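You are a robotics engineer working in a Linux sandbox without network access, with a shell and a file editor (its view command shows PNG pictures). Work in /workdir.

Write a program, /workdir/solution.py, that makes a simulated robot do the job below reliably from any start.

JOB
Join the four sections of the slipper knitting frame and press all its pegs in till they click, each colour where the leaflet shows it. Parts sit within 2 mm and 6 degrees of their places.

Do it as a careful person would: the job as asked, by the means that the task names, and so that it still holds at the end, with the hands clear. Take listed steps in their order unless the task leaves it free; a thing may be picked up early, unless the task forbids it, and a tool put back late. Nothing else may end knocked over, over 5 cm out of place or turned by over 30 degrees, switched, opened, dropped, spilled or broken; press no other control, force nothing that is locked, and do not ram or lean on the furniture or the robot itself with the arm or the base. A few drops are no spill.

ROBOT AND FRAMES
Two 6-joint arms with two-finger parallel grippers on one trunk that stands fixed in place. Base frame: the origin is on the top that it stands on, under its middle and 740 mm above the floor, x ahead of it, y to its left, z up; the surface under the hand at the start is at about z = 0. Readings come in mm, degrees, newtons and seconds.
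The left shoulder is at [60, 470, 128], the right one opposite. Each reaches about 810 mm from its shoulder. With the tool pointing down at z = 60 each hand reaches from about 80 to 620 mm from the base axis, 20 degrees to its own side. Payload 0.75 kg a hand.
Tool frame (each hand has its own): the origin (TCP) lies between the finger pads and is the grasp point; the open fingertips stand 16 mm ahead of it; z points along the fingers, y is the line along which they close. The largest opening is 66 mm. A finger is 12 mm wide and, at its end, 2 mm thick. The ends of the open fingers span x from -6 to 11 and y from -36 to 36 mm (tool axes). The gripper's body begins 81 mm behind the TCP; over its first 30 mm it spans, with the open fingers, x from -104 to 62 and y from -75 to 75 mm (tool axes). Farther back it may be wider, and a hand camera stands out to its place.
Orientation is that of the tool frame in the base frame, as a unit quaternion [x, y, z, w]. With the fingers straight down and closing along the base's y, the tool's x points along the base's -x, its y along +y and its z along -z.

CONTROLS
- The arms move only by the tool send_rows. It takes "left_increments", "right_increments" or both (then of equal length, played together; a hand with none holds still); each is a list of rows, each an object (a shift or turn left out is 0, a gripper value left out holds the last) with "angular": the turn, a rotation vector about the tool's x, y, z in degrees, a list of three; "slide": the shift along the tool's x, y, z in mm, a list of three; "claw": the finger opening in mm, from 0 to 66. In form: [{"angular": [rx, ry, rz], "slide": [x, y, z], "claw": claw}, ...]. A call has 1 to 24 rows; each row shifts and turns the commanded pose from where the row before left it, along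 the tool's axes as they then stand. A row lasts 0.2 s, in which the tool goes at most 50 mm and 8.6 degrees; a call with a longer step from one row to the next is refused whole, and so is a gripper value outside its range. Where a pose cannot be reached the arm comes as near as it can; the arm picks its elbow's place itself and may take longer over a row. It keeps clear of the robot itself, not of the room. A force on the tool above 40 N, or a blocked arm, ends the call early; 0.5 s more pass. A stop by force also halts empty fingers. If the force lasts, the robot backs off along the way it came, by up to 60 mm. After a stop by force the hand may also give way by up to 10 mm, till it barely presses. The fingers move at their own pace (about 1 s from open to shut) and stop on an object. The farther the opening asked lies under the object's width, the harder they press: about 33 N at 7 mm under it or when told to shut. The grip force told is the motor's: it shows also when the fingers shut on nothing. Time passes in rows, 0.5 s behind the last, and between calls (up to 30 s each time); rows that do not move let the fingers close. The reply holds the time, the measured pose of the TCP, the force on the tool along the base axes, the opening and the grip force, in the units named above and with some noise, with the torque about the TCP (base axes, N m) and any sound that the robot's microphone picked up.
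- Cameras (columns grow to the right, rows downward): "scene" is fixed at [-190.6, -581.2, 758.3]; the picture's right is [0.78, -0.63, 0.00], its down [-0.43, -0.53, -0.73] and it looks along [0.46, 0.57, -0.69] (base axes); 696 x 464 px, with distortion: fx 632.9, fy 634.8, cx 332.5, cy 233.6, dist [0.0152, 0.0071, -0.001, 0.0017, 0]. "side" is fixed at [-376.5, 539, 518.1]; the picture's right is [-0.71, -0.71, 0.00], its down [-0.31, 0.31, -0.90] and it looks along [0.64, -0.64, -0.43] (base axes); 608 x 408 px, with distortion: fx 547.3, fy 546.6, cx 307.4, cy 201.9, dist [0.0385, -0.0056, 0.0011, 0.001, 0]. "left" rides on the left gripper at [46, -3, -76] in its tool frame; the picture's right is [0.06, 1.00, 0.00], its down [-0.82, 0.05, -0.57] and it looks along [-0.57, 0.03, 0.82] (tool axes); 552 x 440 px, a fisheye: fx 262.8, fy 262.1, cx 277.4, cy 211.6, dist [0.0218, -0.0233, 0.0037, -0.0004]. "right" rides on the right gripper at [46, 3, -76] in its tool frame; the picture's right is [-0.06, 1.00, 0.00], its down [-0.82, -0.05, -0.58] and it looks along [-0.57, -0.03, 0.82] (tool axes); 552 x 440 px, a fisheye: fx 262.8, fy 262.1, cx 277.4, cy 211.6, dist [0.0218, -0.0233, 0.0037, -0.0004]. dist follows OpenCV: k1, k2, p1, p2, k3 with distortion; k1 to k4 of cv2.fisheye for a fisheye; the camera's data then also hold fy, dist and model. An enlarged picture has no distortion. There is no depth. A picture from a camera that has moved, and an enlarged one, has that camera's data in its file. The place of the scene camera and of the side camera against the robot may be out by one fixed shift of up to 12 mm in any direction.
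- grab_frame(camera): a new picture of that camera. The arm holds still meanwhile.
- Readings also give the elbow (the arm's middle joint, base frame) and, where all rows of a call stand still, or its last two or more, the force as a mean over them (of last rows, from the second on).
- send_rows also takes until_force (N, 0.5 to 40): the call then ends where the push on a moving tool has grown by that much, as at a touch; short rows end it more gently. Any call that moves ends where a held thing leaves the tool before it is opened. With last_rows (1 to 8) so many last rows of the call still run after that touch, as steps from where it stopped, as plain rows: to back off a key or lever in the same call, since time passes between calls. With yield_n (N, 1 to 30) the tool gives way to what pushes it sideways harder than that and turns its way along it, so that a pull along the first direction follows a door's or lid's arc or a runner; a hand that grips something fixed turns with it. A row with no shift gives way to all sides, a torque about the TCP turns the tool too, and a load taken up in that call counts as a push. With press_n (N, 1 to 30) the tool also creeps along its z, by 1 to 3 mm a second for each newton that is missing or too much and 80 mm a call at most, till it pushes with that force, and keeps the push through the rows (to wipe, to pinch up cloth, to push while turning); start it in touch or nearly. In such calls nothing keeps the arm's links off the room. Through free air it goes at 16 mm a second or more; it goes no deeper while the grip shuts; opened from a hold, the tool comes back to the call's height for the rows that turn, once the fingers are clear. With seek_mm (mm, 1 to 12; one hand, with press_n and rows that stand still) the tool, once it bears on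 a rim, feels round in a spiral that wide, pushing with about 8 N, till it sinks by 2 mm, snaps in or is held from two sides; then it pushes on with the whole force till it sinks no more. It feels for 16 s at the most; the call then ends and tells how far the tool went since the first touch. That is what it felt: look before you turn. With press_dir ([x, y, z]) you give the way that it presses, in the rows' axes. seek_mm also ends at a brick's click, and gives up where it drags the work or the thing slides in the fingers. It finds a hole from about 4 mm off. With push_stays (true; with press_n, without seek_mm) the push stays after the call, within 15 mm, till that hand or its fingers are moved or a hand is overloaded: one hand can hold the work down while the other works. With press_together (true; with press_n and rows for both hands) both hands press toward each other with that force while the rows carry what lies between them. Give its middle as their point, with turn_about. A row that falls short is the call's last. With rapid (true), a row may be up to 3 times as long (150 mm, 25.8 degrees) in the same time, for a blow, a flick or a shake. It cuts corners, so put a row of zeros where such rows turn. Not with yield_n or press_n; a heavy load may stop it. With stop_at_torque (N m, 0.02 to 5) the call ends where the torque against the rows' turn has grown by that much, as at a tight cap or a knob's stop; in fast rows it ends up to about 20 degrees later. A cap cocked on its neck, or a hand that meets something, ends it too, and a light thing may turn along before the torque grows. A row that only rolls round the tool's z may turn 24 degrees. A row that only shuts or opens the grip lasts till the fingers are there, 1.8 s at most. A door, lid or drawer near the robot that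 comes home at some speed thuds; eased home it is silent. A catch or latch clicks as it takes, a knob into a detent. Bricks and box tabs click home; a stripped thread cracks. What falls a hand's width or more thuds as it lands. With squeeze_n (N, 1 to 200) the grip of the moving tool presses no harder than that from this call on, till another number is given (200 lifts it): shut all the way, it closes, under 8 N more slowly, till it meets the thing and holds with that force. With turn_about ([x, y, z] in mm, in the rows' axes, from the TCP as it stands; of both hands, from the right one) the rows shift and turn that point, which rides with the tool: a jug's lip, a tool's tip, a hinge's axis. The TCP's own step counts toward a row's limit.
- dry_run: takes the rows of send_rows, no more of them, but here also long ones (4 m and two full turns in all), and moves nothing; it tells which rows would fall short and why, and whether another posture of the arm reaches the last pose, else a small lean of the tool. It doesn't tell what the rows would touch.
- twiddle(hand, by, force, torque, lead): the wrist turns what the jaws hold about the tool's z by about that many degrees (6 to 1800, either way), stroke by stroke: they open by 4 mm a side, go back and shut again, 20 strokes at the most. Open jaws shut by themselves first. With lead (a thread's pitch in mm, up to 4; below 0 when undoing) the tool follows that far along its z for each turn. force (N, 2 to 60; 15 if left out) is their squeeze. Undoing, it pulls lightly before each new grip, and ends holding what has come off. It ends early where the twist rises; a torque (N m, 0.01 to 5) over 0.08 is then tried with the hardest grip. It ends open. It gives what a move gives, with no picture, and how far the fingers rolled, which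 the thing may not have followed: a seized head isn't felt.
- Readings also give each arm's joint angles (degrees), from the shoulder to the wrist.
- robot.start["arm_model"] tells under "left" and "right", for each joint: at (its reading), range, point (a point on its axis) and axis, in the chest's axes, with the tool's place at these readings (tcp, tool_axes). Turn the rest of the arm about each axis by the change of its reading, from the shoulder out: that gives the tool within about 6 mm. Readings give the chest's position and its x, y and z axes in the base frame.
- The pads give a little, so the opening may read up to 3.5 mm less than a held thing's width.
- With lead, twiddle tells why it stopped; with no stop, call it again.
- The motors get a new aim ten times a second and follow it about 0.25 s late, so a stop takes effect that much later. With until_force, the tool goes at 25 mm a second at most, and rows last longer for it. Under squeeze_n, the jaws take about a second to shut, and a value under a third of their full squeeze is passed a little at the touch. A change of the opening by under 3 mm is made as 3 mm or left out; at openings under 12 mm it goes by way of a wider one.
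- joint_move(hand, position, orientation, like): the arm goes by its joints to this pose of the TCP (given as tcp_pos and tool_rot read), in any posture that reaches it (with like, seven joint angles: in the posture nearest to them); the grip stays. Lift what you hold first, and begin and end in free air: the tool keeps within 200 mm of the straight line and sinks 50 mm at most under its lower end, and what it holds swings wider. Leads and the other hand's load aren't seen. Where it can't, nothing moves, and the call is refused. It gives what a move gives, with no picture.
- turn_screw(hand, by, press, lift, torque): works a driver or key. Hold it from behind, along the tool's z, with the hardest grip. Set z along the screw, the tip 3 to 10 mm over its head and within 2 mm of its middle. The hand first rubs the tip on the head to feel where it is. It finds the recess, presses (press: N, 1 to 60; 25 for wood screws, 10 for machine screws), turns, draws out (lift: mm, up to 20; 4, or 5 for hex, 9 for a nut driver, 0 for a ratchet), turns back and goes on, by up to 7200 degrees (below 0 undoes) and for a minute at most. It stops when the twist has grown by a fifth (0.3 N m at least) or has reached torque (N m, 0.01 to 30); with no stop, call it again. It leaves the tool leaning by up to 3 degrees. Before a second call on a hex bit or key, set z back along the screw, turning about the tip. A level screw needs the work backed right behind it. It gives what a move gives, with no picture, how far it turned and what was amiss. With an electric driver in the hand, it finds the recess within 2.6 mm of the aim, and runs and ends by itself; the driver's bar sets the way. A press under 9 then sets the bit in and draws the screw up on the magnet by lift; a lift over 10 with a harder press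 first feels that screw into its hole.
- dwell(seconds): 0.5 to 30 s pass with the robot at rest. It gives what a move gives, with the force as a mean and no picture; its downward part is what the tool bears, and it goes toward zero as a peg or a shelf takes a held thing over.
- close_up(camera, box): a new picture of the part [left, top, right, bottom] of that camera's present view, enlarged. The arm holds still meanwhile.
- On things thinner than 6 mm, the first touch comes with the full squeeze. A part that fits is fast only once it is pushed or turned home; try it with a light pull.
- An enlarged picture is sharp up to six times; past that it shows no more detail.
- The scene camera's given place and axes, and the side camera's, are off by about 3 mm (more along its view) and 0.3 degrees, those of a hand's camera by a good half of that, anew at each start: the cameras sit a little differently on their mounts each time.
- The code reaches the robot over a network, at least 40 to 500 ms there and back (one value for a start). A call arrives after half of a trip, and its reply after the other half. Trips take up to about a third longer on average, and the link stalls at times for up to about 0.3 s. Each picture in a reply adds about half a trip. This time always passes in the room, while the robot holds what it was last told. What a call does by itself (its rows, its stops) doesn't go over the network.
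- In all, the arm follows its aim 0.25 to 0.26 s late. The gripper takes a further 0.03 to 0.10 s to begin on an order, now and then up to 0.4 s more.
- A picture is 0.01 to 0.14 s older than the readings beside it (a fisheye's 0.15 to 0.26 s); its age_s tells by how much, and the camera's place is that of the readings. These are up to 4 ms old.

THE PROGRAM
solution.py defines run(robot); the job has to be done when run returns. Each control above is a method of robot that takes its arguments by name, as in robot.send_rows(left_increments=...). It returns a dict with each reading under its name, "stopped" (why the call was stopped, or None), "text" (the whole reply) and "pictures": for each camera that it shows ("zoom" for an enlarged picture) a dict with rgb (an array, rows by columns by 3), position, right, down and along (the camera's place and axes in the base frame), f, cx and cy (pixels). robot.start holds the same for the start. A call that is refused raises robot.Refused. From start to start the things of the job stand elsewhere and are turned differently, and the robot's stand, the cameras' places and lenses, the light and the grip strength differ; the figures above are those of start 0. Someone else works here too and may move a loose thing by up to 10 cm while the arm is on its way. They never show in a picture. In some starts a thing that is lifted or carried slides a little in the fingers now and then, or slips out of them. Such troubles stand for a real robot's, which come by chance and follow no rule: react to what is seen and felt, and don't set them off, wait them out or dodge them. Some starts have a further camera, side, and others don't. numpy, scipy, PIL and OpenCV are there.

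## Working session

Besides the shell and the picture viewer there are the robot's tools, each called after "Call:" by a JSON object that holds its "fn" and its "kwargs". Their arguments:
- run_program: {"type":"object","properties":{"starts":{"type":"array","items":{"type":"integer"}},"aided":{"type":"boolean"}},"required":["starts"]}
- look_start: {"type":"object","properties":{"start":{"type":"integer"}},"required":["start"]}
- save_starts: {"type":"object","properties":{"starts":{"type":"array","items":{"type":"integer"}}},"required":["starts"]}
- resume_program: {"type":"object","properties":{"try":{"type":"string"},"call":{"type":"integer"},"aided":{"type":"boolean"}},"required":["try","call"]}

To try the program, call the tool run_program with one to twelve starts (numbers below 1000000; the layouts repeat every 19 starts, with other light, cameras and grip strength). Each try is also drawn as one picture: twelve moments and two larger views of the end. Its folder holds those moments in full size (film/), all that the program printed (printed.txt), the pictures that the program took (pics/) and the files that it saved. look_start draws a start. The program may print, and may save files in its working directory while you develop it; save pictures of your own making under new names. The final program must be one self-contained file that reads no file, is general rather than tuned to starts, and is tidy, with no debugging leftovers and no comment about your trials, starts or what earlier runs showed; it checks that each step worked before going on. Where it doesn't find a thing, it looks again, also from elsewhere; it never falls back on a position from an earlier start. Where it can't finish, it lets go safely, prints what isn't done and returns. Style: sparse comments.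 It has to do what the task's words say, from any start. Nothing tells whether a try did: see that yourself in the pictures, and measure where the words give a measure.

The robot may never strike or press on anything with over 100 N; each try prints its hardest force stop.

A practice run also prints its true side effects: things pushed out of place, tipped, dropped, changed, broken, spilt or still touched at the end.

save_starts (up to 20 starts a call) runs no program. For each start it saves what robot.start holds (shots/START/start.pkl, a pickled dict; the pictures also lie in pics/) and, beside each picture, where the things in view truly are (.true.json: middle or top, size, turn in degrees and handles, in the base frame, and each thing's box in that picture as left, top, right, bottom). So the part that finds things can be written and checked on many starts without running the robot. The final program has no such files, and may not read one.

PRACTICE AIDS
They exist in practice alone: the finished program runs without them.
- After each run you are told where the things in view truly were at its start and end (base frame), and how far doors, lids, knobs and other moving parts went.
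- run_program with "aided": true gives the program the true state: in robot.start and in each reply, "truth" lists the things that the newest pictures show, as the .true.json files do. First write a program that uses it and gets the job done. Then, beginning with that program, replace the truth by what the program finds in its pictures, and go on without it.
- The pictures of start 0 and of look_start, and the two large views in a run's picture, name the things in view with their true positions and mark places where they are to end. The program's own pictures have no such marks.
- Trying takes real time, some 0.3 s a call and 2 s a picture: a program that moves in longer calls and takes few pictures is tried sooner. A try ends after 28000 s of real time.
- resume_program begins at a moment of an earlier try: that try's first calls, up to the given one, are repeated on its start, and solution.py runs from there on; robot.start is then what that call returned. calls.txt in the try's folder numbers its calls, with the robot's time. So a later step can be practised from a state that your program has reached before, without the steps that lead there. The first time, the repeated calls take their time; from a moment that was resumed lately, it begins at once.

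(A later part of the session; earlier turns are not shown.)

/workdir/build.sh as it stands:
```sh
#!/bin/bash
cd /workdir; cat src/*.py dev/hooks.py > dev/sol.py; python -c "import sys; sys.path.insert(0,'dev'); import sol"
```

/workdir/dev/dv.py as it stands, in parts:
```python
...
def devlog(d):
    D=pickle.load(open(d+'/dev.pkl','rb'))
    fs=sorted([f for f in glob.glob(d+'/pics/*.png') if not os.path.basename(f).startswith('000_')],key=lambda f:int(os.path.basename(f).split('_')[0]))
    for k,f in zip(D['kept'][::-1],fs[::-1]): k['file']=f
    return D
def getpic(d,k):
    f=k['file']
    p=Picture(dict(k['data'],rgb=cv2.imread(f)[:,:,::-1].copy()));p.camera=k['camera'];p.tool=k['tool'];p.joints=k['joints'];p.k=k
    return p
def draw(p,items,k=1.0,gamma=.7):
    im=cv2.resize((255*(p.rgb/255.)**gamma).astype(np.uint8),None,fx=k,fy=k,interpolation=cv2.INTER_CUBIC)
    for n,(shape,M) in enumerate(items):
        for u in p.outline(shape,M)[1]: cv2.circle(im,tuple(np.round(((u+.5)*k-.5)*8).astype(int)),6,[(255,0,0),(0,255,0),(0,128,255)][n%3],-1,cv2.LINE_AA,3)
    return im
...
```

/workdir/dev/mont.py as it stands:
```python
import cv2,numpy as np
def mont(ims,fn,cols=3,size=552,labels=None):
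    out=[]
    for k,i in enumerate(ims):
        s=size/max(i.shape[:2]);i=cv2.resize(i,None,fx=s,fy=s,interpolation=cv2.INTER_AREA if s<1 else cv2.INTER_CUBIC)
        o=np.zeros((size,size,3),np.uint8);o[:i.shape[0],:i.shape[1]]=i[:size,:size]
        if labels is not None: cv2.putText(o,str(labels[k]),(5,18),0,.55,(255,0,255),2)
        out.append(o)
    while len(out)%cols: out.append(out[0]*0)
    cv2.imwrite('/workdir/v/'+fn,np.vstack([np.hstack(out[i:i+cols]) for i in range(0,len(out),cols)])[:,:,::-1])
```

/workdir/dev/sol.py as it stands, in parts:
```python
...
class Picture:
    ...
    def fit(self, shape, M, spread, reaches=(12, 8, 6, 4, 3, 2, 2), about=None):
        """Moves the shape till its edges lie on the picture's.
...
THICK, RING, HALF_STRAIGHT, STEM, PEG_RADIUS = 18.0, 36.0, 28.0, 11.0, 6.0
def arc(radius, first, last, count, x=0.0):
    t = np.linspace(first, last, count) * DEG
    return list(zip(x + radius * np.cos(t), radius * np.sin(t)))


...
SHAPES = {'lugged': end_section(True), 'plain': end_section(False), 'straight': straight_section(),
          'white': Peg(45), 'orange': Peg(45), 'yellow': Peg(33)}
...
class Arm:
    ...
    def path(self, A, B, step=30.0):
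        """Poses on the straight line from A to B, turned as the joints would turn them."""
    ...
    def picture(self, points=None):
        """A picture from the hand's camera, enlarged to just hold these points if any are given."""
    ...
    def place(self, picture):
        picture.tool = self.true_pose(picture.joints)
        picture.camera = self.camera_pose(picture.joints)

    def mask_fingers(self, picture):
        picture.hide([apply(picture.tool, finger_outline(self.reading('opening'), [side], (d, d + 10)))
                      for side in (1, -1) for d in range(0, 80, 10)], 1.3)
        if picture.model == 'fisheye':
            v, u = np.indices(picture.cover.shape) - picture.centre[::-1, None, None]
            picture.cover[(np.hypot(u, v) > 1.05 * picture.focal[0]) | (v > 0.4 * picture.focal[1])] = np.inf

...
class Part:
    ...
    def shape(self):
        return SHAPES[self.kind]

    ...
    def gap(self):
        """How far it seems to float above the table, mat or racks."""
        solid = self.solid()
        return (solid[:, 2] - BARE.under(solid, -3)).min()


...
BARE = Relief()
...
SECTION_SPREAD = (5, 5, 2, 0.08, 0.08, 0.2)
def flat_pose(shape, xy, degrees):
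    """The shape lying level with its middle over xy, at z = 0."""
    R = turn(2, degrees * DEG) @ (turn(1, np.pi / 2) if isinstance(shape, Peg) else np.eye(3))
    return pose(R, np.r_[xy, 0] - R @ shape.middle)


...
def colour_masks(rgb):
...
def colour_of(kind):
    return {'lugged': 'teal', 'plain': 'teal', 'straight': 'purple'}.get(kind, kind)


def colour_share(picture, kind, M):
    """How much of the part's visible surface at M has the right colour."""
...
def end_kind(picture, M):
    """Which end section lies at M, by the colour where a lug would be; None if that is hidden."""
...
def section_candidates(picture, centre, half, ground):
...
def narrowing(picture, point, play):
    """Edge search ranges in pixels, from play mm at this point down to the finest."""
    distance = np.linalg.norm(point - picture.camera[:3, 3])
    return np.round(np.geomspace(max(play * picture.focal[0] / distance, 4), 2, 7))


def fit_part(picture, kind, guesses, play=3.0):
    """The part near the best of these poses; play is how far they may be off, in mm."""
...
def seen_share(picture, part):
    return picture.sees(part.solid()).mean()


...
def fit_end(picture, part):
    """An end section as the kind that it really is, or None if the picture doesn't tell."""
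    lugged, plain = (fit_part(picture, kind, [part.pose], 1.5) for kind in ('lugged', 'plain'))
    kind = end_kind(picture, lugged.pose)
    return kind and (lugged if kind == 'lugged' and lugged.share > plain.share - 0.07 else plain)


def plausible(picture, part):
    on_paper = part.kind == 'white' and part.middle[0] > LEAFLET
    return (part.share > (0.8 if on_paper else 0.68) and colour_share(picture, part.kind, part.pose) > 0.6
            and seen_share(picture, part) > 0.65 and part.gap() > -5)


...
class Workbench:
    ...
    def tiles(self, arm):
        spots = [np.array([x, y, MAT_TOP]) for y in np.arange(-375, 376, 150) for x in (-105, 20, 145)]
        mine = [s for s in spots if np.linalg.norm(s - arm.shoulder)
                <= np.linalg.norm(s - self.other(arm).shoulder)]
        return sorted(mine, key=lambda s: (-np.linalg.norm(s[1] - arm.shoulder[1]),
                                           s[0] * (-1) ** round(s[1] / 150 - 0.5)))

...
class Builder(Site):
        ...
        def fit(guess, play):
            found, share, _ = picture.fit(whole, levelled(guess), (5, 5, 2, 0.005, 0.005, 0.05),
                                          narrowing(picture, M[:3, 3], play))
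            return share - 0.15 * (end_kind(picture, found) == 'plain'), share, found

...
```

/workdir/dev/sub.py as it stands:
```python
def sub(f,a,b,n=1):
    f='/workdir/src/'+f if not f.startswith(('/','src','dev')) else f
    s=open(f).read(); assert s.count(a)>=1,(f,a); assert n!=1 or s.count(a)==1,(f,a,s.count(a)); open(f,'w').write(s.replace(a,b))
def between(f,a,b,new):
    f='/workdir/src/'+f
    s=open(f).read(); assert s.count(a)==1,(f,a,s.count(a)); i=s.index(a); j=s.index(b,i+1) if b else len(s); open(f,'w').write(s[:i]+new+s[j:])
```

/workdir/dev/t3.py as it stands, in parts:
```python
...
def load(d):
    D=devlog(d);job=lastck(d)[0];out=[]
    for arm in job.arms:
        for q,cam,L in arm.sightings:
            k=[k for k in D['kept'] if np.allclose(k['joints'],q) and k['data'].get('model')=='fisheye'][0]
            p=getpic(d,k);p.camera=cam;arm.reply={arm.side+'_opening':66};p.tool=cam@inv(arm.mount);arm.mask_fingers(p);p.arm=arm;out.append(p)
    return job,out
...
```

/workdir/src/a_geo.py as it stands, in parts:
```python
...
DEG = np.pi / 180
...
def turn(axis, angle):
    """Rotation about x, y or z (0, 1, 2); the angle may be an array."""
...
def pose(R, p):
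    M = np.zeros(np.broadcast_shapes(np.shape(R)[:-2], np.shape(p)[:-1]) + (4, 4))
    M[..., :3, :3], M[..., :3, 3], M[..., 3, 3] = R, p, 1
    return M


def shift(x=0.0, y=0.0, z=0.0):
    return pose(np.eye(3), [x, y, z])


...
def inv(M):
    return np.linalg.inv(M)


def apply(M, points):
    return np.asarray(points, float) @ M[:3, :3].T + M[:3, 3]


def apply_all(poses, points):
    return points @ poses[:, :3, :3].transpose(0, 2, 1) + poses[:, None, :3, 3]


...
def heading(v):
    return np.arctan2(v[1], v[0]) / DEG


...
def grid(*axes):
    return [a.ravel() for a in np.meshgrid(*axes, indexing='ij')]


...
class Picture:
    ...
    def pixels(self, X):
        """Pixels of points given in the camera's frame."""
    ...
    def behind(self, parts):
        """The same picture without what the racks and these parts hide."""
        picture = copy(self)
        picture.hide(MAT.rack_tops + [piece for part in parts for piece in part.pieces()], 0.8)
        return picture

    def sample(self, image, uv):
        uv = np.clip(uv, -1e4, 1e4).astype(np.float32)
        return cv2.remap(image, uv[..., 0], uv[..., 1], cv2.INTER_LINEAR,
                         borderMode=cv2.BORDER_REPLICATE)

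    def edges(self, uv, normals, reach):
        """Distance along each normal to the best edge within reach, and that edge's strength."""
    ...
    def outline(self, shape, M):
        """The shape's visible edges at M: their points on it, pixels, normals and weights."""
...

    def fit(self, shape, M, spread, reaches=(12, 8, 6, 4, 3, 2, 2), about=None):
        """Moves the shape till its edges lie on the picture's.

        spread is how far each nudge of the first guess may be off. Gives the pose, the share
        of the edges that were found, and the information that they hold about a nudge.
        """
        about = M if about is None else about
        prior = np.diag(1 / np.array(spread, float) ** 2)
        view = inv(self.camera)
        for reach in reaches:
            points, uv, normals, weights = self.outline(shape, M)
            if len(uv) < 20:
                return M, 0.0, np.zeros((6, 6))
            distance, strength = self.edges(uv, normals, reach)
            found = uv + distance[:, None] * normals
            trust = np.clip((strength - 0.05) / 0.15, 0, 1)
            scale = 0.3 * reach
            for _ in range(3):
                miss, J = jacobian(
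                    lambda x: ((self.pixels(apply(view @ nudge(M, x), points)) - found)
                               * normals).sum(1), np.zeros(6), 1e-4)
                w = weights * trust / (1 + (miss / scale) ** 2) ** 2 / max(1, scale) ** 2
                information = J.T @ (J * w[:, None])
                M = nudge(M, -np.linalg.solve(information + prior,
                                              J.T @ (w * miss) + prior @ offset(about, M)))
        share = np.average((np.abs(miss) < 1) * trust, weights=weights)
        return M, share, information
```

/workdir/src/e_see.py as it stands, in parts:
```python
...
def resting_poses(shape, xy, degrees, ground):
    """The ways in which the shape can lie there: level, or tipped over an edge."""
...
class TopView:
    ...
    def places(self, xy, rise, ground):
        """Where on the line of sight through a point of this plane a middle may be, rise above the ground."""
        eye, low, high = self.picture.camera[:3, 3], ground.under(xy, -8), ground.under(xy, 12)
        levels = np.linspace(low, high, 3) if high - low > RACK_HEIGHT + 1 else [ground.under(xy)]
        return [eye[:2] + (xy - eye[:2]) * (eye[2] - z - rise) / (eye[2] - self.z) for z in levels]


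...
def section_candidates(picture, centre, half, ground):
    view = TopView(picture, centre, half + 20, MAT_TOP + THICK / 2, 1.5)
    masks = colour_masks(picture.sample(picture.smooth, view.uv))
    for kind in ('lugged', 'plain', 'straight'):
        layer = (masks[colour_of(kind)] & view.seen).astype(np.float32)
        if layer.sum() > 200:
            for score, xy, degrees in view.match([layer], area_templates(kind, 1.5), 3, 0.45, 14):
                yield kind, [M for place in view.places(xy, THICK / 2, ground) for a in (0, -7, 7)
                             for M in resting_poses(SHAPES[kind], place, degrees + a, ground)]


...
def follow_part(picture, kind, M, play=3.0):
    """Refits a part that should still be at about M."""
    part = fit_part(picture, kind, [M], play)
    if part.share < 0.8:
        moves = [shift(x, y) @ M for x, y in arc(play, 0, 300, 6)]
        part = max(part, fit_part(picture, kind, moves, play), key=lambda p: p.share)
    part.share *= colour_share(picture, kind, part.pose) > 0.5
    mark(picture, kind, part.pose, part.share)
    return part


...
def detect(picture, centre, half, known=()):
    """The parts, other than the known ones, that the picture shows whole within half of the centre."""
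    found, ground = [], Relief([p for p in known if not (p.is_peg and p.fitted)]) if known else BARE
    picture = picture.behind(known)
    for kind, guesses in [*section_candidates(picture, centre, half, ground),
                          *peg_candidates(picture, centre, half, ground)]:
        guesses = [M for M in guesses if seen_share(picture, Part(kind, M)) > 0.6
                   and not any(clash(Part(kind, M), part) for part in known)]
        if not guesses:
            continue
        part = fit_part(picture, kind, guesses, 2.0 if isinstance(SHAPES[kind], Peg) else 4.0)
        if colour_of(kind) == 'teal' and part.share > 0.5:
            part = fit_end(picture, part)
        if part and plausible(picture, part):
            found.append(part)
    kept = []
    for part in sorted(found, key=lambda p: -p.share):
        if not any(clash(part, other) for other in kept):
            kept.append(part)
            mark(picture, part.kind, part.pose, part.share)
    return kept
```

View /workdir/v/a.png

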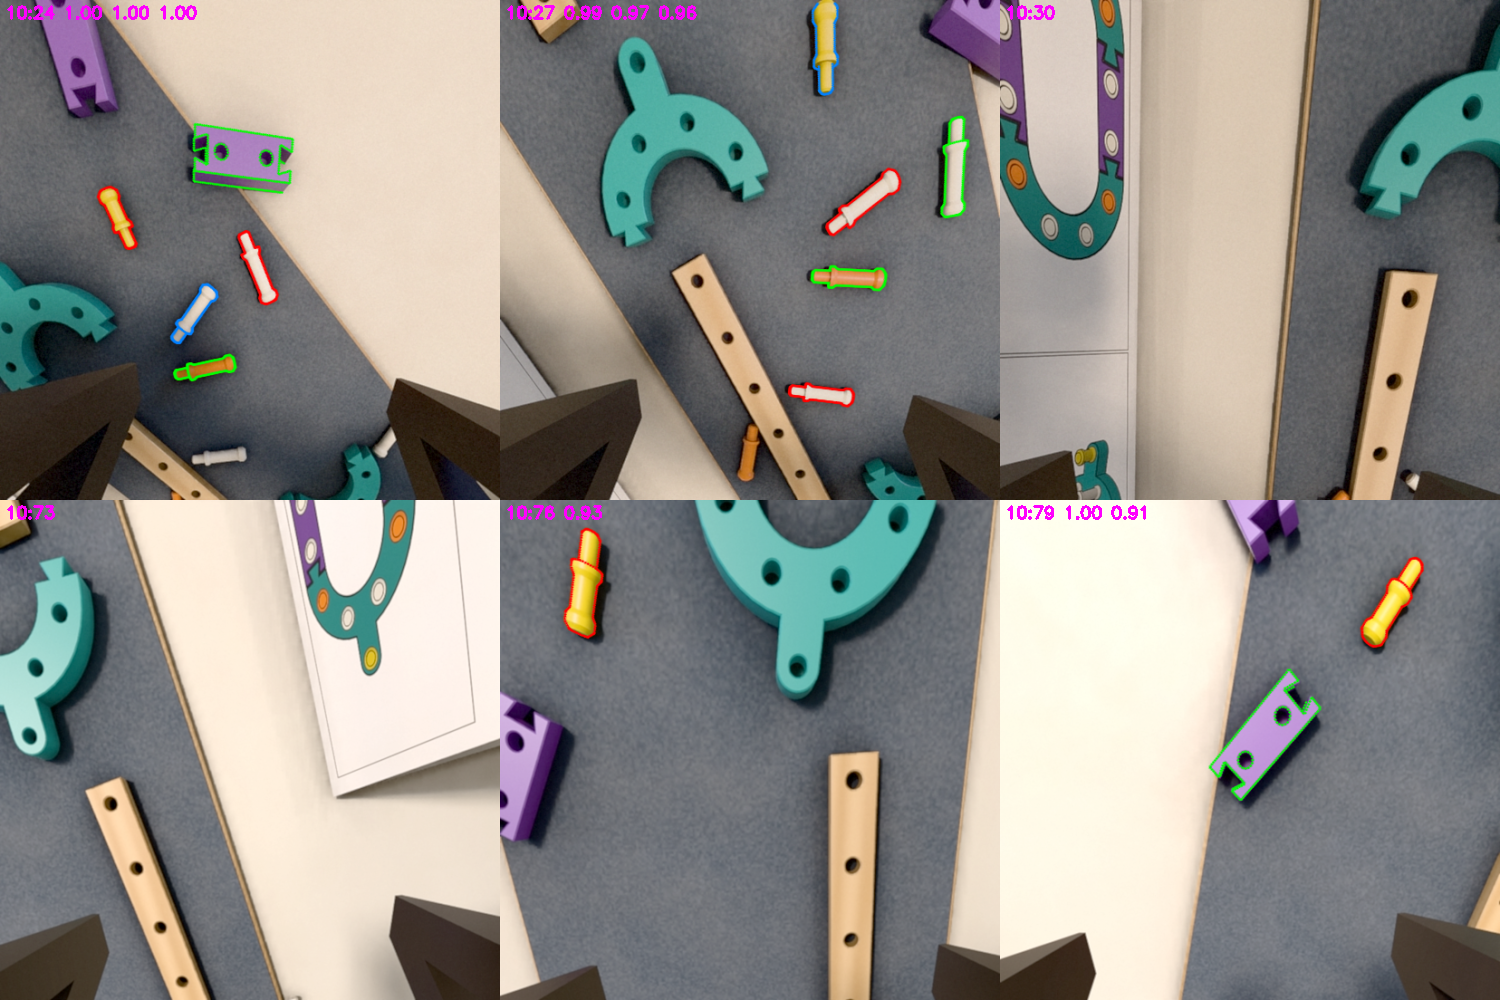

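```bash
cd /workdir/dev; cat > t22.py <<'E'
from dv import *
d='../runs/019_start10';ck=97
D=devlog(d);job,_,_=pickle.load(open(f'{d}/ck_{ck:04d}.pkl','rb'));job.load=None
arm=job.arms[0]
k=[k for k in D['kept'] if k['call']==27][0];spot=job.tiles(arm)[1];print(spot)
p=getpic(d,k);arm.place(p);arm.reply=dict(arm.reply,**{arm.side+'_opening':66});arm.mask_fingers(p)
p=p.behind([])
items=[]
for kind,g in section_candidates(p,spot,110,BARE):
    print(kind,len(g),[(apply(M,SHAPES[kind].middle),round(heading(M[:,0]))) for M in g][:3],seen_share(p,Part(kind,g[0])))
    part=fit_part(p,kind,g,4.0);print('  ',part.share,part.middle,part.gap(),colour_share(p,kind,part.pose),end_kind(p,part.pose))
    if colour_of(kind)=='teal':
        e=fit_end(p,part);print('   end',e and (e.kind,e.share,plausible(p,e)))
    items.append((SHAPES[kind],part.pose))
m=colour_masks(p.smooth)['teal']
mont([draw(p,items),np.dstack([m*255]*3).astype(np.uint8)],'a.png',2,700,['',''])
E
python t22.py
```

```text
[20. 75.  8.]
lugged 3 [(array([41.5,  6.5, 17. ]), -95), (array([41.5,  6.5, 17. ]), -102), (array([41.5,  6.5, 17. ]), -88)] 1.0
   0.4409097315471903 [41.65  8.39 20.55] -4.752091827765209 0.91875 lugged
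   end ('lugged', np.float64(0.43632556984039905), np.False_)
lugged 3 [(array([55.,  8., 17.]), -75), (array([55.,  8., 17.]), -82), (array([55.,  8., 17.]), -68)] 1.0
   0.2214723582564391 [55.21  7.33 17.15] -3.5569365367397427 0.559375 plain
   end ('plain', np.float64(0.2304465811261503), np.False_)
lugged 3 [(array([31. , 15.5, 17. ]), -115), (array([31. , 15.5, 17. ]), -122), (array([31. , 15.5, 17. ]), -108)] 1.0
   0.4510603833927455 [30.28 13.4  16.65] -1.3649560457139938 0.64375 plain
   end ('plain', np.float64(0.5333197227192966), np.False_)
plain 3 [(array([40., 11., 17.]), -105), (array([40., 11., 17.]), -112), (array([40., 11., 17.]), -98)] 1.0
   0.3384509469437134 [40.56 11.27 19.73] 0.9519848261963748 0.8286713286713286 lugged
   end ('lugged', np.float64(0.32296708927620343), np.False_)
plain 3 [(array([53.5,  9.5, 17. ]), -75), (array([53.5,  9.5, 17. ]), -82), (array([53.5,  9.5, 17. ]), -68)] 1.0
   0.275012823273635 [52.86  9.91 16.77] -5.918952058749041 0.5454545454545454 plain
   end ('plain', np.float64(0.2600552046262397), np.False_)
plain 3 [(array([29.5, 20. , 17. ]), -125), (array([29.5, 20. , 17. ]), -132), (array([29.5, 20. , 17. ]), -118)] 1.0
   0.5182556268122778 [30.4  19.13 16.28] -1.6272642489923355 0.7552447552447552 plain
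   end ('plain', np.float64(0.5196207392296924), np.False_)
```

View /workdir/v/a.png

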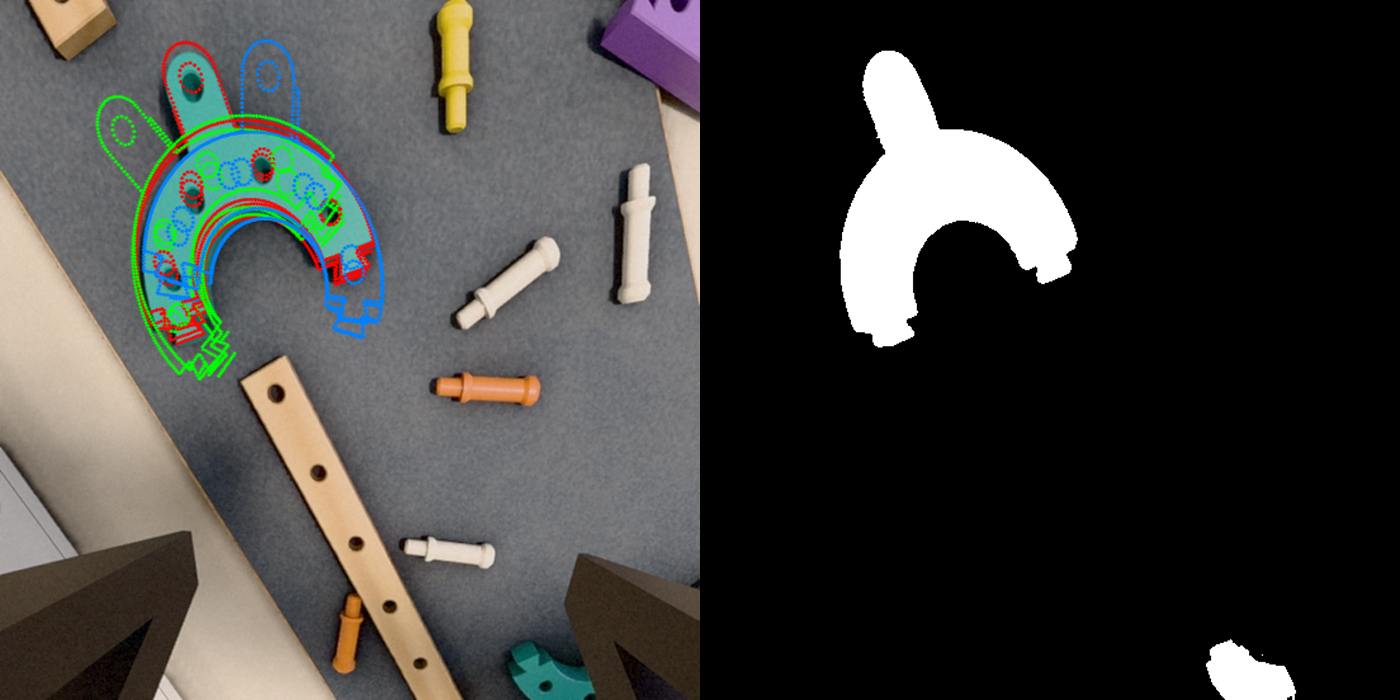

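```bash
cd /workdir/dev; cat > t23.py <<'E'
from dv import *
import time
# dataset of section candidates in survey pictures
out=[]
for d in sorted(glob.glob('../runs/01[89]_start*')):
    cks=sorted(glob.glob(d+'/ck_*.pkl'))
    if len(cks)<2 or not os.path.exists(d+'/dev.pkl'): continue
    ck=int(cks[1][-8:-4]);D=devlog(d)
    try: job,_,_=pickle.load(open(cks[1],'rb'))
    except Exception as e: print(d,e);continue
    job.load=None
    for arm in job.arms:
        ks=[k for k in D['kept'] if k['call']<=ck and k['side']==arm.side and k['data'].get('model')!='fisheye']
        for k,spot in zip(ks,job.tiles(arm)):
            p=getpic(d,k);arm.place(p);arm.reply=dict(arm.reply,**{arm.side+'_opening':66});arm.mask_fingers(p);p=p.behind([])
            c=[(kind,g) for kind,g in section_candidates(p,spot,110,BARE) if seen_share(p,Part(kind,g[0]))>0.8]
            if c: out.append((d,k,p.camera,np.packbits(np.isfinite(p.cover)&(p.cover>20)),c,[(q.kind,q.pose) for q in job.parts if not q.is_peg]))
    print(d,len(out),flush=True)
pickle.dump(out,open('sec.pkl','wb'))
E
time python t23.py
```

```text
../runs/018_start11 7
../runs/018_start12 16
../runs/018_start14 25
../runs/018_start15 31
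../runs/018_start3 38
../runs/018_start4 49
../runs/018_start5 56
../runs/018_start7 66
../runs/019_start10 76
../runs/019_start13 84
../runs/019_start17 89
../runs/019_start18 97
../runs/019_start6 107
../runs/019_start9 114
real	0m48.950s
user	0m48.155s
sys	0m0.290s
```

```bash
cd /workdir/dev; cat > t24.py <<'E'
from dv import *
import time
data=pickle.load(open('sec.pkl','rb'))
def A(p,kind,g): return p.fit(SHAPES[kind],g,SECTION_SPREAD,narrowing(p,g[:3,3],4))[:2]
def B(p,kind,g,play=4):
    M=p.fit(SHAPES[kind],g,(5,5,0.3,0.003,0.003,0.2),narrowing(p,g[:3,3],play)[:5])[0]
    return p.fit(SHAPES[kind],M,SECTION_SPREAD,narrowing(p,g[:3,3],1.5))[:2]
def C(p,kind,g): return p.fit(SHAPES[kind],g,SECTION_SPREAD,narrowing(p,g[:3,3],2))[:2]
def E(p,kind,g): return B(p,kind,g,2.5)
R=[]
for d,k,cam,bits,c,truth in data:
    p=getpic(d,k);p.camera=cam;p.cover[np.unpackbits(bits)[:p.cover.size].reshape(p.cover.shape)>0]=np.inf;p=p.behind([])
    if d.endswith('start10'): truth=truth+[('lugged',flat_pose(SHAPES['lugged'],(41.5,6.5),-97))]
    for kind,T in truth:
        mid=apply(T,SHAPES[kind].middle)
        gs=[g for kk,g in c if kk==kind and np.linalg.norm((apply(g[0],SHAPES[kind].middle)-mid)[:2])<12]
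        if not gs: continue
        res=[[f(p,kind,M)[1] for g in gs for M in g] for f in (A,B,C,E)]
        R.append([max(r) for r in res]+[r[0] for r in res])
        if min(R[-1][:4])<0.72: print(d[-11:],k['call'],kind,np.array(R[-1]),len(res[0]),round(seen_share(p,Part(kind,T)),2),flush=True)
R=np.array(R);print(len(R),(R>0.68).mean(0),R.mean(0))
E
time python t24.py
```

```text
018_start11 24 straight [0.82 0.81 0.57 0.51 0.82 0.81 0.57 0.51] 6 1.0
018_start12 36 plain [0.96 0.96 0.7  0.96 0.7  0.7  0.7  0.71] 3 0.8
018_start12 78 straight [0.94 0.95 0.31 0.46 0.3  0.29 0.29 0.3 ] 3 0.96
018_start12 81 straight [0.34 0.34 0.34 0.34 0.26 0.25 0.28 0.27] 4 0.8
018_start12 81 straight [0.27 0.31 0.31 0.33 0.25 0.29 0.31 0.33] 3 0.64
018_start12 84 straight [0.67 0.68 0.55 0.43 0.67 0.68 0.55 0.43] 3 0.92
018_start14 75 straight [0.47 0.47 0.47 0.47 0.47 0.46 0.47 0.46] 9 0.83
018_start14 84 straight [0.41 0.4  0.34 0.35 0.35 0.33 0.27 0.33] 3 0.96
018_start15 24 lugged [0.46 0.65 0.45 0.47 0.31 0.65 0.31 0.47] 6 1.0
018_start15 24 straight [0.61 0.64 0.62 0.63 0.6  0.61 0.61 0.6 ] 6 1.0
018_start15 76 plain [0.43 0.33 0.33 0.34 0.29 0.32 0.33 0.33] 3 1.0
018_start15 76 straight [0.43 0.89 0.42 0.89 0.42 0.89 0.42 0.89] 3 0.81
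018_start15 79 plain [0.7  0.7  0.65 0.65 0.7  0.7  0.18 0.23] 6 0.91
018_start15 82 straight [0.7  0.7  0.68 0.7  0.7  0.7  0.68 0.69] 6 1.0
018_start15 85 straight [0.82 0.81 0.62 0.85 0.82 0.81 0.62 0.85] 6 1.0
/018_start3 36 plain [0.67 0.67 0.69 0.68 0.67 0.67 0.69 0.68] 3 0.82
/018_start3 77 straight [0.91 0.91 0.65 0.66 0.9  0.91 0.65 0.65] 3 0.79
/018_start3 83 straight [0.93 0.85 0.5  0.72 0.93 0.48 0.5  0.48] 5 0.97
/018_start3 86 straight [0.76 0.5  0.48 0.51 0.76 0.5  0.48 0.51] 3 0.93
/018_start4 36 plain [0.64 0.65 0.32 0.36 0.64 0.65 0.32 0.18] 9 0.98
/018_start4 39 plain [0.96 0.64 0.58 0.57 0.96 0.64 0.26 0.27] 6 1.0
/018_start4 76 lugged [0.55 0.92 0.53 0.54 0.51 0.92 0.37 0.38] 6 0.95
/018_start4 85 straight [0.9  0.91 0.62 0.62 0.9  0.91 0.62 0.61] 3 0.86
/018_start5 30 plain [0.94 0.94 0.29 0.31 0.94 0.26 0.27 0.27] 6 1.0
/018_start5 33 plain [0.69 0.71 0.69 0.69 0.69 0.69 0.69 0.69] 3 0.75
/018_start7 30 lugged [0.35 0.36 0.32 0.33 0.35 0.36 0.32 0.33] 3 1.0
/018_start7 39 straight [0.91 0.93 0.9  0.63 0.91 0.92 0.62 0.63] 10 1.0
/018_start7 48 plain [0.31 0.3  0.3  0.3  0.31 0.25 0.27 0.3 ] 3 0.98
/018_start7 82 straight [0.91 0.92 0.68 0.67 0.83 0.91 0.68 0.67] 6 1.0
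019_start10 27 lugged [0.44 0.95 0.29 0.35 0.36 0.95 0.29 0.35] 3 1.0
019_start10 36 plain [0.37 0.87 0.34 0.36 0.37 0.35 0.34 0.36] 3 1.0
019_start10 42 plain [0.72 0.73 0.37 0.73 0.38 0.37 0.37 0.37] 3 0.83
019_start13 24 plain [0.68 0.68 0.68 0.67 0.68 0.68 0.68 0.67] 6 0.91
019_start13 27 plain [0.58 0.58 0.27 0.29 0.25 0.24 0.25 0.24] 6 1.0
019_start13 76 straight [0.46 0.27 0.44 0.28 0.46 0.23 0.44 0.23] 3 1.0
019_start13 79 straight [0.97 0.98 0.97 0.71 0.97 0.98 0.97 0.71] 3 0.77
019_start17 24 plain [0.55 0.55 0.35 0.46 0.28 0.33 0.3  0.29] 15 0.94
019_start17 75 straight [0.9  0.9  0.56 0.9  0.9  0.9  0.51 0.9 ] 3 1.0
019_start17 78 straight [0.62 0.62 0.62 0.62 0.61 0.61 0.62 0.62] 3 0.86
019_start18 27 straight [0.85 0.55 0.91 0.52 0.85 0.5  0.91 0.5 ] 3 1.0
019_start18 76 straight [0.41 0.41 0.38 0.4  0.4  0.41 0.35 0.4 ] 3 0.81
019_start18 76 plain [0.7  0.71 0.68 0.71 0.7  0.71 0.32 0.33] 3 0.87
019_start18 79 plain [0.44 0.44 0.4  0.4  0.41 0.4  0.4  0.4 ] 6 1.0
019_start18 82 plain [0.65 0.65 0.63 0.64 0.65 0.65 0.39 0.4 ] 6 1.0
/019_start6 34 plain [0.68 0.68 0.68 0.68 0.66 0.66 0.66 0.66] 9 0.75
/019_start6 37 lugged [0.9  0.9  0.58 0.59 0.9  0.9  0.58 0.59] 3 1.0
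/019_start6 80 straight [0.89 0.89 0.52 0.53 0.89 0.88 0.52 0.38] 3 0.93
/019_start6 86 straight [0.49 0.49 0.49 0.48 0.49 0.49 0.49 0.48] 6 1.0
/019_start9 33 lugged [0.31 0.28 0.27 0.29 0.26 0.25 0.25 0.25] 3 0.77
/019_start9 45 plain [0.66 0.66 0.65 0.65 0.66 0.66 0.29 0.29] 3 0.71
/019_start9 48 plain [0.26 0.27 0.27 0.28 0.24 0.27 0.27 0.28] 3 0.77
/019_start9 82 straight [0.83 0.73 0.63 0.36 0.34 0.34 0.32 0.36] 11 1.0
108 [0.73 0.75 0.58 0.61 0.68 0.66 0.54 0.55] [0.78 0.79 0.72 0.73 0.74 0.73 0.67 0.67]
real	0m33.539s
user	0m33.586s
sys	0m0.084s
```

```bash
cd /workdir/dev; cat > t25.py <<'E'
from dv import *
data=pickle.load(open('sec.pkl','rb'))
sel=[('018_start15',24),('018_start7',30),('019_start13',27),('019_start13',76),('019_start17',24),('019_start18',79),('019_start6',86),('018_start14',84),('018_start15',76),('018_start7',48),('018_start12',81),('018_start4',36)]
ims=[]
for s in sel:
  for d,k,cam,bits,c,truth in data:
    if d.endswith(s[0]) and k['call']==s[1]:
        p=getpic(d,k);p.camera=cam
        items=[]
        for kind,T in truth:
            mid=apply(T,SHAPES[kind].middle)
            gs=[g for kk,g in c if kk==kind and np.linalg.norm((apply(g[0],SHAPES[kind].middle)-mid)[:2])<12]
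            if gs: items+=[(SHAPES[kind],gs[0][0]),(SHAPES[kind],T),(SHAPES[kind],shift(999)@T)]
        ims.append(draw(p,items))
mont(ims,'a.png',4,450,[str(s) for s in sel])
E
python t25.py
```

```text
(no output)
```

View /workdir/v/a.png

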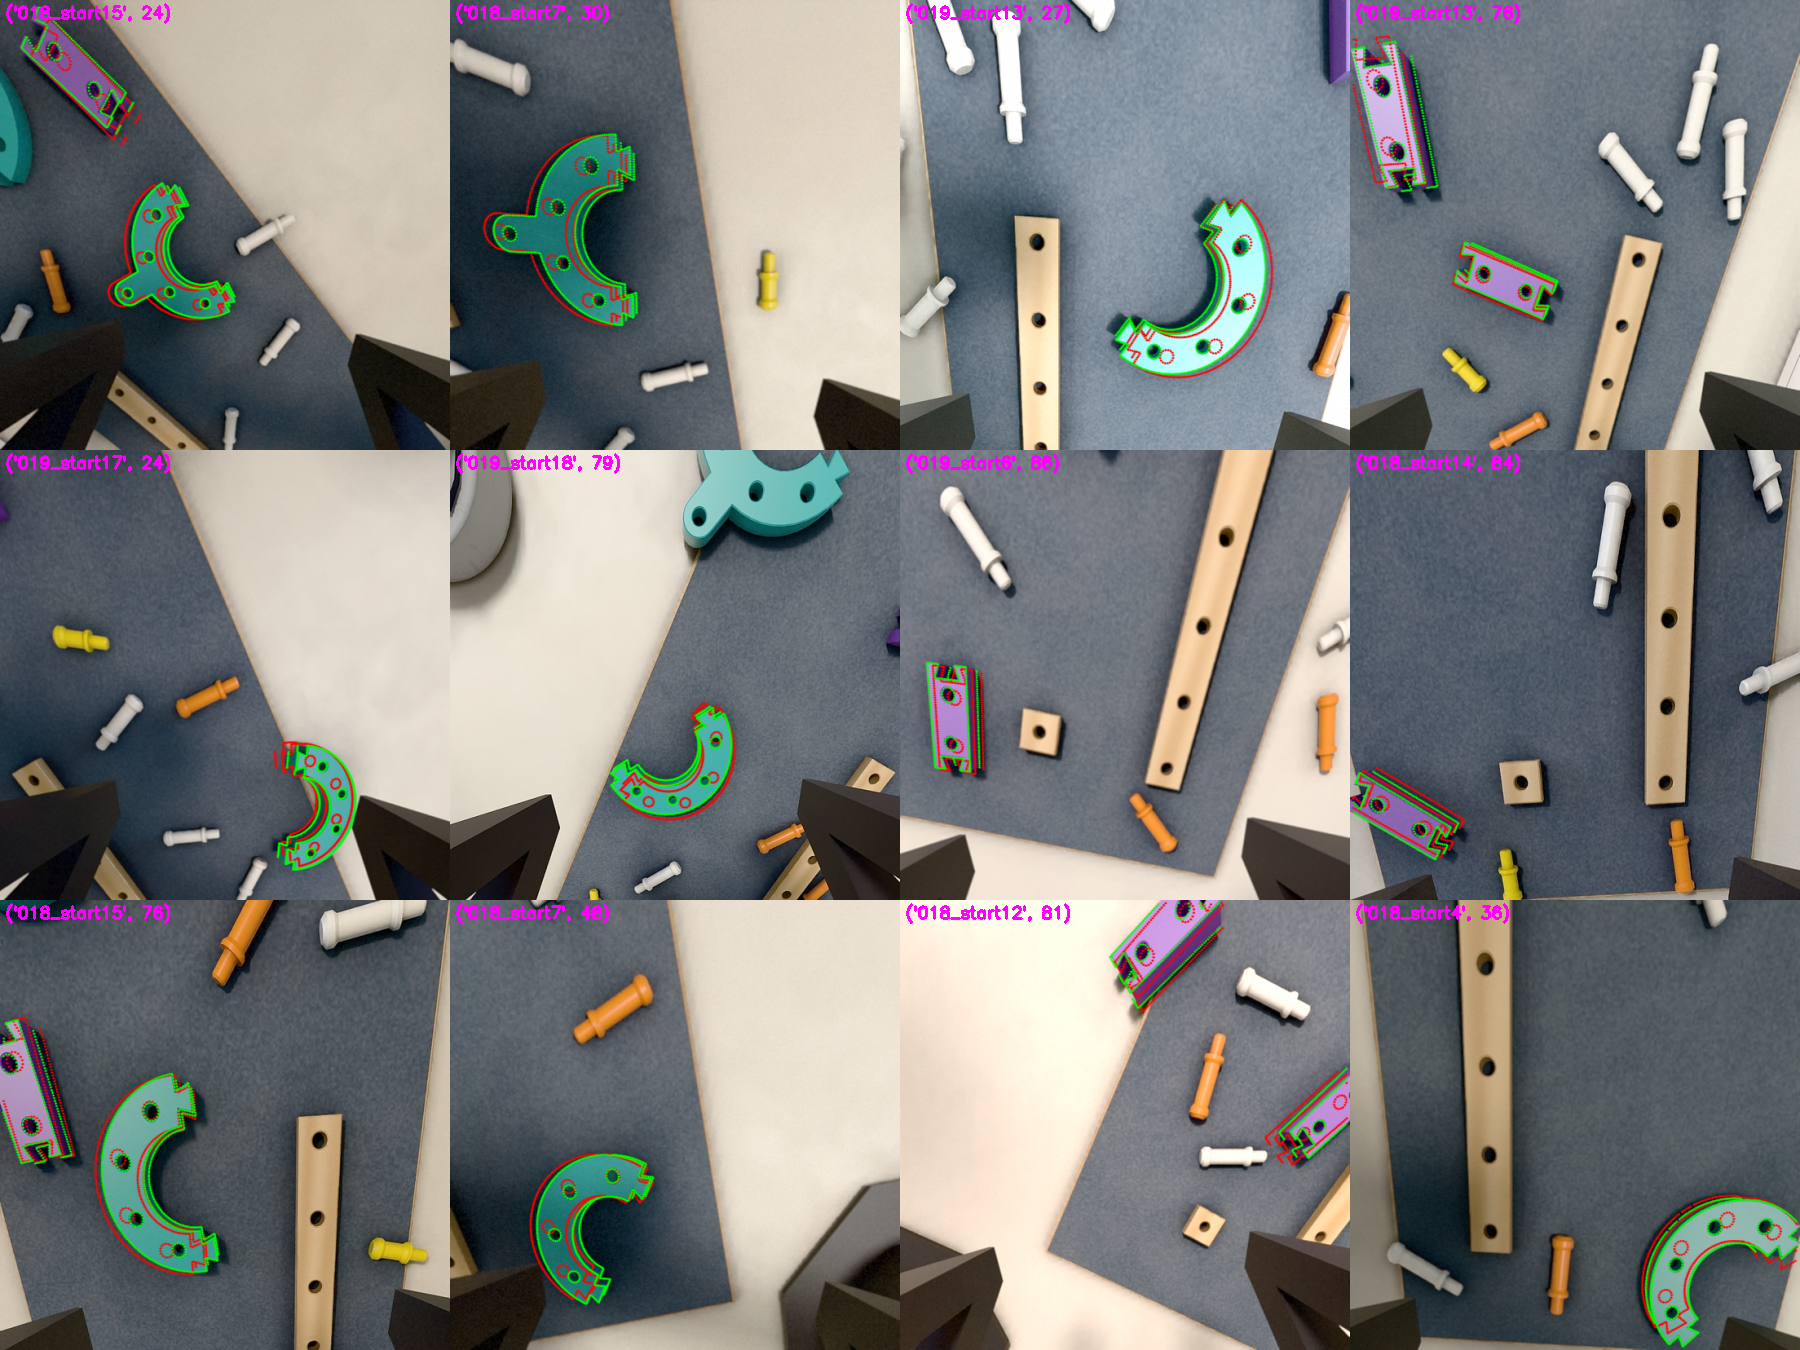

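```bash
cd /workdir; cp -r src ck/src_019; cat > /tmp/e.py <<'E'
from sub import *
sub('src/a_geo.py','''    def fit(self, shape, M, spread,''','''    def snap(self, shape, M, pivot, play=7.5, swing=10):
        """The pose near M, slid and turned about the pivot on the table, that lies best on edges."""
        points, uv, normals, weights = (column[::2] for column in self.outline(shape, M))
        if len(uv) < 10:
            return M
        x, y, yaw = grid(*[np.linspace(-play, play, 11)] * 2, np.linspace(-swing, swing, 9))
        poses = pose(turn(2, yaw * DEG), np.c_[x, y, 0 * x] + pivot) @ shift(*-pivot) @ M
        uv = self.pixels(apply_all(inv(self.camera) @ poses, points))
        across = normals * self.focal / np.linalg.norm(pivot - self.camera[:3, 3])
        a, b = (self.sample(self.channels, uv + k * across) for k in (1, -1))
        step = np.linalg.norm(a - b, axis=2) / np.sqrt(a[..., 0] + b[..., 0] + 8)
        return poses[((step / (step + 1.5)) @ weights).argmax()]

    def fit(self, shape, M, spread,''')
E
PYTHONPATH=dev python /tmp/e.py; ./build.sh; cd dev; python - <<'E'
s=open('t24.py').read()
s=s.replace("def C(p,kind,g): return p.fit(SHAPES[kind],g,SECTION_SPREAD,narrowing(p,g[:3,3],2))[:2]","def C(p,kind,g,play=2): return p.fit(SHAPES[kind],p.snap(SHAPES[kind],g,apply(g,SHAPES[kind].middle)),SECTION_SPREAD,narrowing(p,g[:3,3],play))[:2]")
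s=s.replace("return B(p,kind,g,2.5)","return C(p,kind,g,3)").replace("min(R[-1][:4])<0.72","min(R[-1][2:])<0.72")
open('t24.py','w').write(s)
E
time python t24.py
```

```text
018_start12 36 plain [0.96 0.96 0.96 0.96 0.7  0.7  0.96 0.96] 3 0.8
018_start12 78 straight [0.94 0.95 0.95 0.95 0.3  0.29 0.94 0.94] 3 0.96
018_start12 81 straight [0.34 0.34 0.9  0.9  0.26 0.25 0.89 0.89] 4 0.8
018_start12 81 straight [0.27 0.31 0.89 0.89 0.25 0.29 0.89 0.89] 3 0.64
018_start12 84 straight [0.67 0.68 0.67 0.67 0.67 0.68 0.66 0.65] 3 0.92
018_start14 75 straight [0.47 0.47 0.81 0.82 0.47 0.46 0.79 0.82] 9 0.83
018_start14 84 straight [0.41 0.4  0.94 0.94 0.35 0.33 0.92 0.94] 3 0.96
018_start15 24 lugged [0.46 0.65 0.92 0.92 0.31 0.65 0.91 0.91] 6 1.0
018_start15 24 straight [0.61 0.64 0.91 0.91 0.6  0.61 0.91 0.91] 6 1.0
018_start15 76 plain [0.43 0.33 0.92 0.92 0.29 0.32 0.92 0.92] 3 1.0
018_start15 76 straight [0.43 0.89 0.89 0.91 0.42 0.89 0.88 0.89] 3 0.81
018_start15 79 plain [0.7  0.7  0.95 0.95 0.7  0.7  0.95 0.95] 6 0.91
018_start15 82 straight [0.7  0.7  0.97 0.97 0.7  0.7  0.96 0.96] 6 1.0
/018_start3 36 plain [0.67 0.67 0.85 0.86 0.67 0.67 0.85 0.85] 3 0.82
/018_start3 83 straight [0.93 0.85 0.91 0.91 0.93 0.48 0.9  0.9 ] 5 0.97
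/018_start3 86 straight [0.76 0.5  0.93 0.94 0.76 0.5  0.93 0.94] 3 0.93
/018_start4 36 plain [0.64 0.65 0.89 0.89 0.64 0.65 0.88 0.88] 9 0.98
/018_start4 39 plain [0.96 0.64 0.95 0.95 0.96 0.64 0.95 0.95] 6 1.0
/018_start4 76 lugged [0.55 0.92 0.92 0.92 0.51 0.92 0.92 0.92] 6 0.95
/018_start5 27 plain [0.95 0.95 0.96 0.96 0.72 0.95 0.96 0.96] 3 0.88
/018_start5 30 plain [0.94 0.94 0.94 0.94 0.94 0.26 0.94 0.94] 6 1.0
/018_start5 33 plain [0.69 0.71 0.97 0.97 0.69 0.69 0.71 0.71] 3 0.75
/018_start7 30 lugged [0.35 0.36 0.95 0.95 0.35 0.36 0.94 0.95] 3 1.0
/018_start7 45 plain [0.85 0.85 0.85 0.85 0.56 0.58 0.85 0.85] 6 1.0
/018_start7 48 plain [0.31 0.3  0.87 0.87 0.31 0.25 0.86 0.87] 3 0.98
019_start10 27 lugged [0.44 0.95 0.95 0.96 0.36 0.95 0.95 0.95] 3 1.0
019_start10 36 plain [0.37 0.87 0.87 0.88 0.37 0.35 0.87 0.87] 3 1.0
019_start10 39 plain [0.88 0.88 0.89 0.89 0.43 0.41 0.87 0.87] 3 1.0
019_start10 42 plain [0.72 0.73 0.97 0.97 0.38 0.37 0.97 0.97] 3 0.83
019_start13 24 plain [0.68 0.68 0.96 0.96 0.68 0.68 0.96 0.96] 6 0.91
019_start13 27 plain [0.58 0.58 0.95 0.95 0.25 0.24 0.95 0.95] 6 1.0
019_start13 76 straight [0.46 0.27 0.92 0.92 0.46 0.23 0.92 0.92] 3 1.0
019_start17 24 plain [0.55 0.55 0.97 0.97 0.28 0.33 0.97 0.97] 15 0.94
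019_start17 78 straight [0.62 0.62 0.78 0.78 0.61 0.61 0.78 0.78] 3 0.86
019_start18 27 straight [0.85 0.55 0.9  0.9  0.85 0.5  0.89 0.89] 3 1.0
019_start18 76 straight [0.41 0.41 0.83 0.84 0.4  0.41 0.83 0.83] 3 0.81
019_start18 76 plain [0.7  0.71 0.99 0.98 0.7  0.71 0.98 0.98] 3 0.87
019_start18 79 plain [0.44 0.44 0.95 0.95 0.41 0.4  0.95 0.95] 6 1.0
019_start18 82 plain [0.65 0.65 0.96 0.96 0.65 0.65 0.96 0.96] 6 1.0
/019_start6 34 plain [0.68 0.68 0.75 0.74 0.66 0.66 0.74 0.74] 9 0.75
/019_start6 86 straight [0.49 0.49 0.93 0.93 0.49 0.49 0.92 0.93] 6 1.0
/019_start9 33 lugged [0.31 0.28 0.99 0.99 0.26 0.25 0.99 0.99] 3 0.77
/019_start9 36 plain [0.92 0.92 0.92 0.92 0.34 0.34 0.92 0.92] 3 1.0
/019_start9 45 plain [0.66 0.66 0.98 0.98 0.66 0.66 0.7  0.7 ] 3 0.71
/019_start9 48 plain [0.26 0.27 0.98 0.98 0.24 0.27 0.98 0.98] 3 0.77
/019_start9 82 straight [0.83 0.73 0.85 0.85 0.34 0.34 0.59 0.59] 11 1.0
108 [0.73 0.75 0.99 0.99 0.68 0.66 0.98 0.98] [0.78 0.79 0.91 0.91 0.74 0.73 0.9  0.9 ]
real	0m41.889s
user	0m43.041s
sys	0m0.640s
```

```bash
cd /workdir; cat > /tmp/e.py <<'E'
from sub import *
sub('src/e_see.py','''                yield kind, [M for place in view.places(xy, THICK / 2, ground) for a in (0, -7, 7)
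                             for M in resting_poses(SHAPES[kind], place, degrees + a, ground)]
''','''                yield kind, [picture.snap(SHAPES[kind], M, np.r_[place, THICK])
                             for place in view.places(xy, THICK / 2, ground)
                             for M in resting_poses(SHAPES[kind], place, degrees, ground)]
''')
sub('src/e_see.py','''        part = fit_part(picture, kind, guesses, 2.0 if isinstance(SHAPES[kind], Peg) else 4.0)
''','''        part = fit_part(picture, kind, guesses, 2.0)
''')
sub('src/e_see.py','''        moves = [shift(x, y) @ M for x, y in arc(play, 0, 300, 6)]
''','''        moves = [picture.snap(part.shape, M, apply(M, part.shape.middle))]
        moves += [shift(x, y) @ M for x, y in arc(play, 0, 300, 6)]
''')
E
PYTHONPATH=dev python /tmp/e.py; ./build.sh; cd dev; cat > t26.py <<'E'
from dv import *
import time
# per-picture recall over the surveys
tot={};t=time.time();bad=[]
for d in sorted(glob.glob('../runs/01[89]_start*')):
    cks=sorted(glob.glob(d+'/ck_*.pkl'))
    if len(cks)<2 or not os.path.exists(d+'/dev.pkl'): continue
    ck=int(cks[1][-8:-4]);D=devlog(d);job,_,_=pickle.load(open(cks[1],'rb'));job.load=None
    truth=job.parts
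    for arm in job.arms:
        ks=[k for k in D['kept'] if k['call']<=ck and k['side']==arm.side and k['data'].get('model')!='fisheye']
        for k,spot in zip(ks,job.tiles(arm)):
            p=getpic(d,k);arm.place(p);arm.reply=dict(arm.reply,**{arm.side+'_opening':66});arm.mask_fingers(p)
            f=detect(p,spot,110);pb=p.behind([])
            for T in truth:
                if seen_share(pb,T)>0.9 and np.abs(T.middle-spot)[:2].max()<100:
                    ok=any(q.kind==T.kind and np.linalg.norm((q.middle-T.middle)[:2])<5 for q in f)
                    tot.setdefault(T.kind,[]).append(ok)
                    if not ok: print('miss',d[-11:],k['call'],T.kind,T.middle,flush=True);bad.append((d,k,p.camera,T.kind,T.pose,spot))
            for q in f:
                if not any(q.kind==T.kind and np.linalg.norm((q.middle-T.middle)[:2])<5 for T in truth): print('extra',d[-11:],k['call'],q.kind,q.middle,round(q.share,2),flush=True);bad.append((d,k,p.camera,q.kind,q.pose,None))
print({k:(len(v),np.mean(v).round(3)) for k,v in tot.items()},time.time()-t)
pickle.dump(bad,open('bad.pkl','wb'))
E
timeout 570 python t26.py
```

```text
miss 018_start11 48 white [ 46.84 338.9    3.41]
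miss 018_start12 33 white [141.9  174.77   6.05]
miss 018_start12 84 straight [  13.84 -155.38   16.88]
miss 018_start14 48 white [ 58.25 336.89   4.59]
extra 019_start10 27 lugged [41.24  9.07 16.01] 0.95
extra 019_start10 76 lugged [41.52  7.85 17.16] 0.95
miss 019_start10 94 white [ -67.04 -275.62   16.21]
{'plain': (20, np.float64(1.0)), 'white': (219, np.float64(0.982)), 'straight': (38, np.float64(0.974)), 'orange': (103, np.float64(1.0)), 'lugged': (18, np.float64(1.0)), 'yellow': (35, np.float64(1.0))} 421.2803432941437
```

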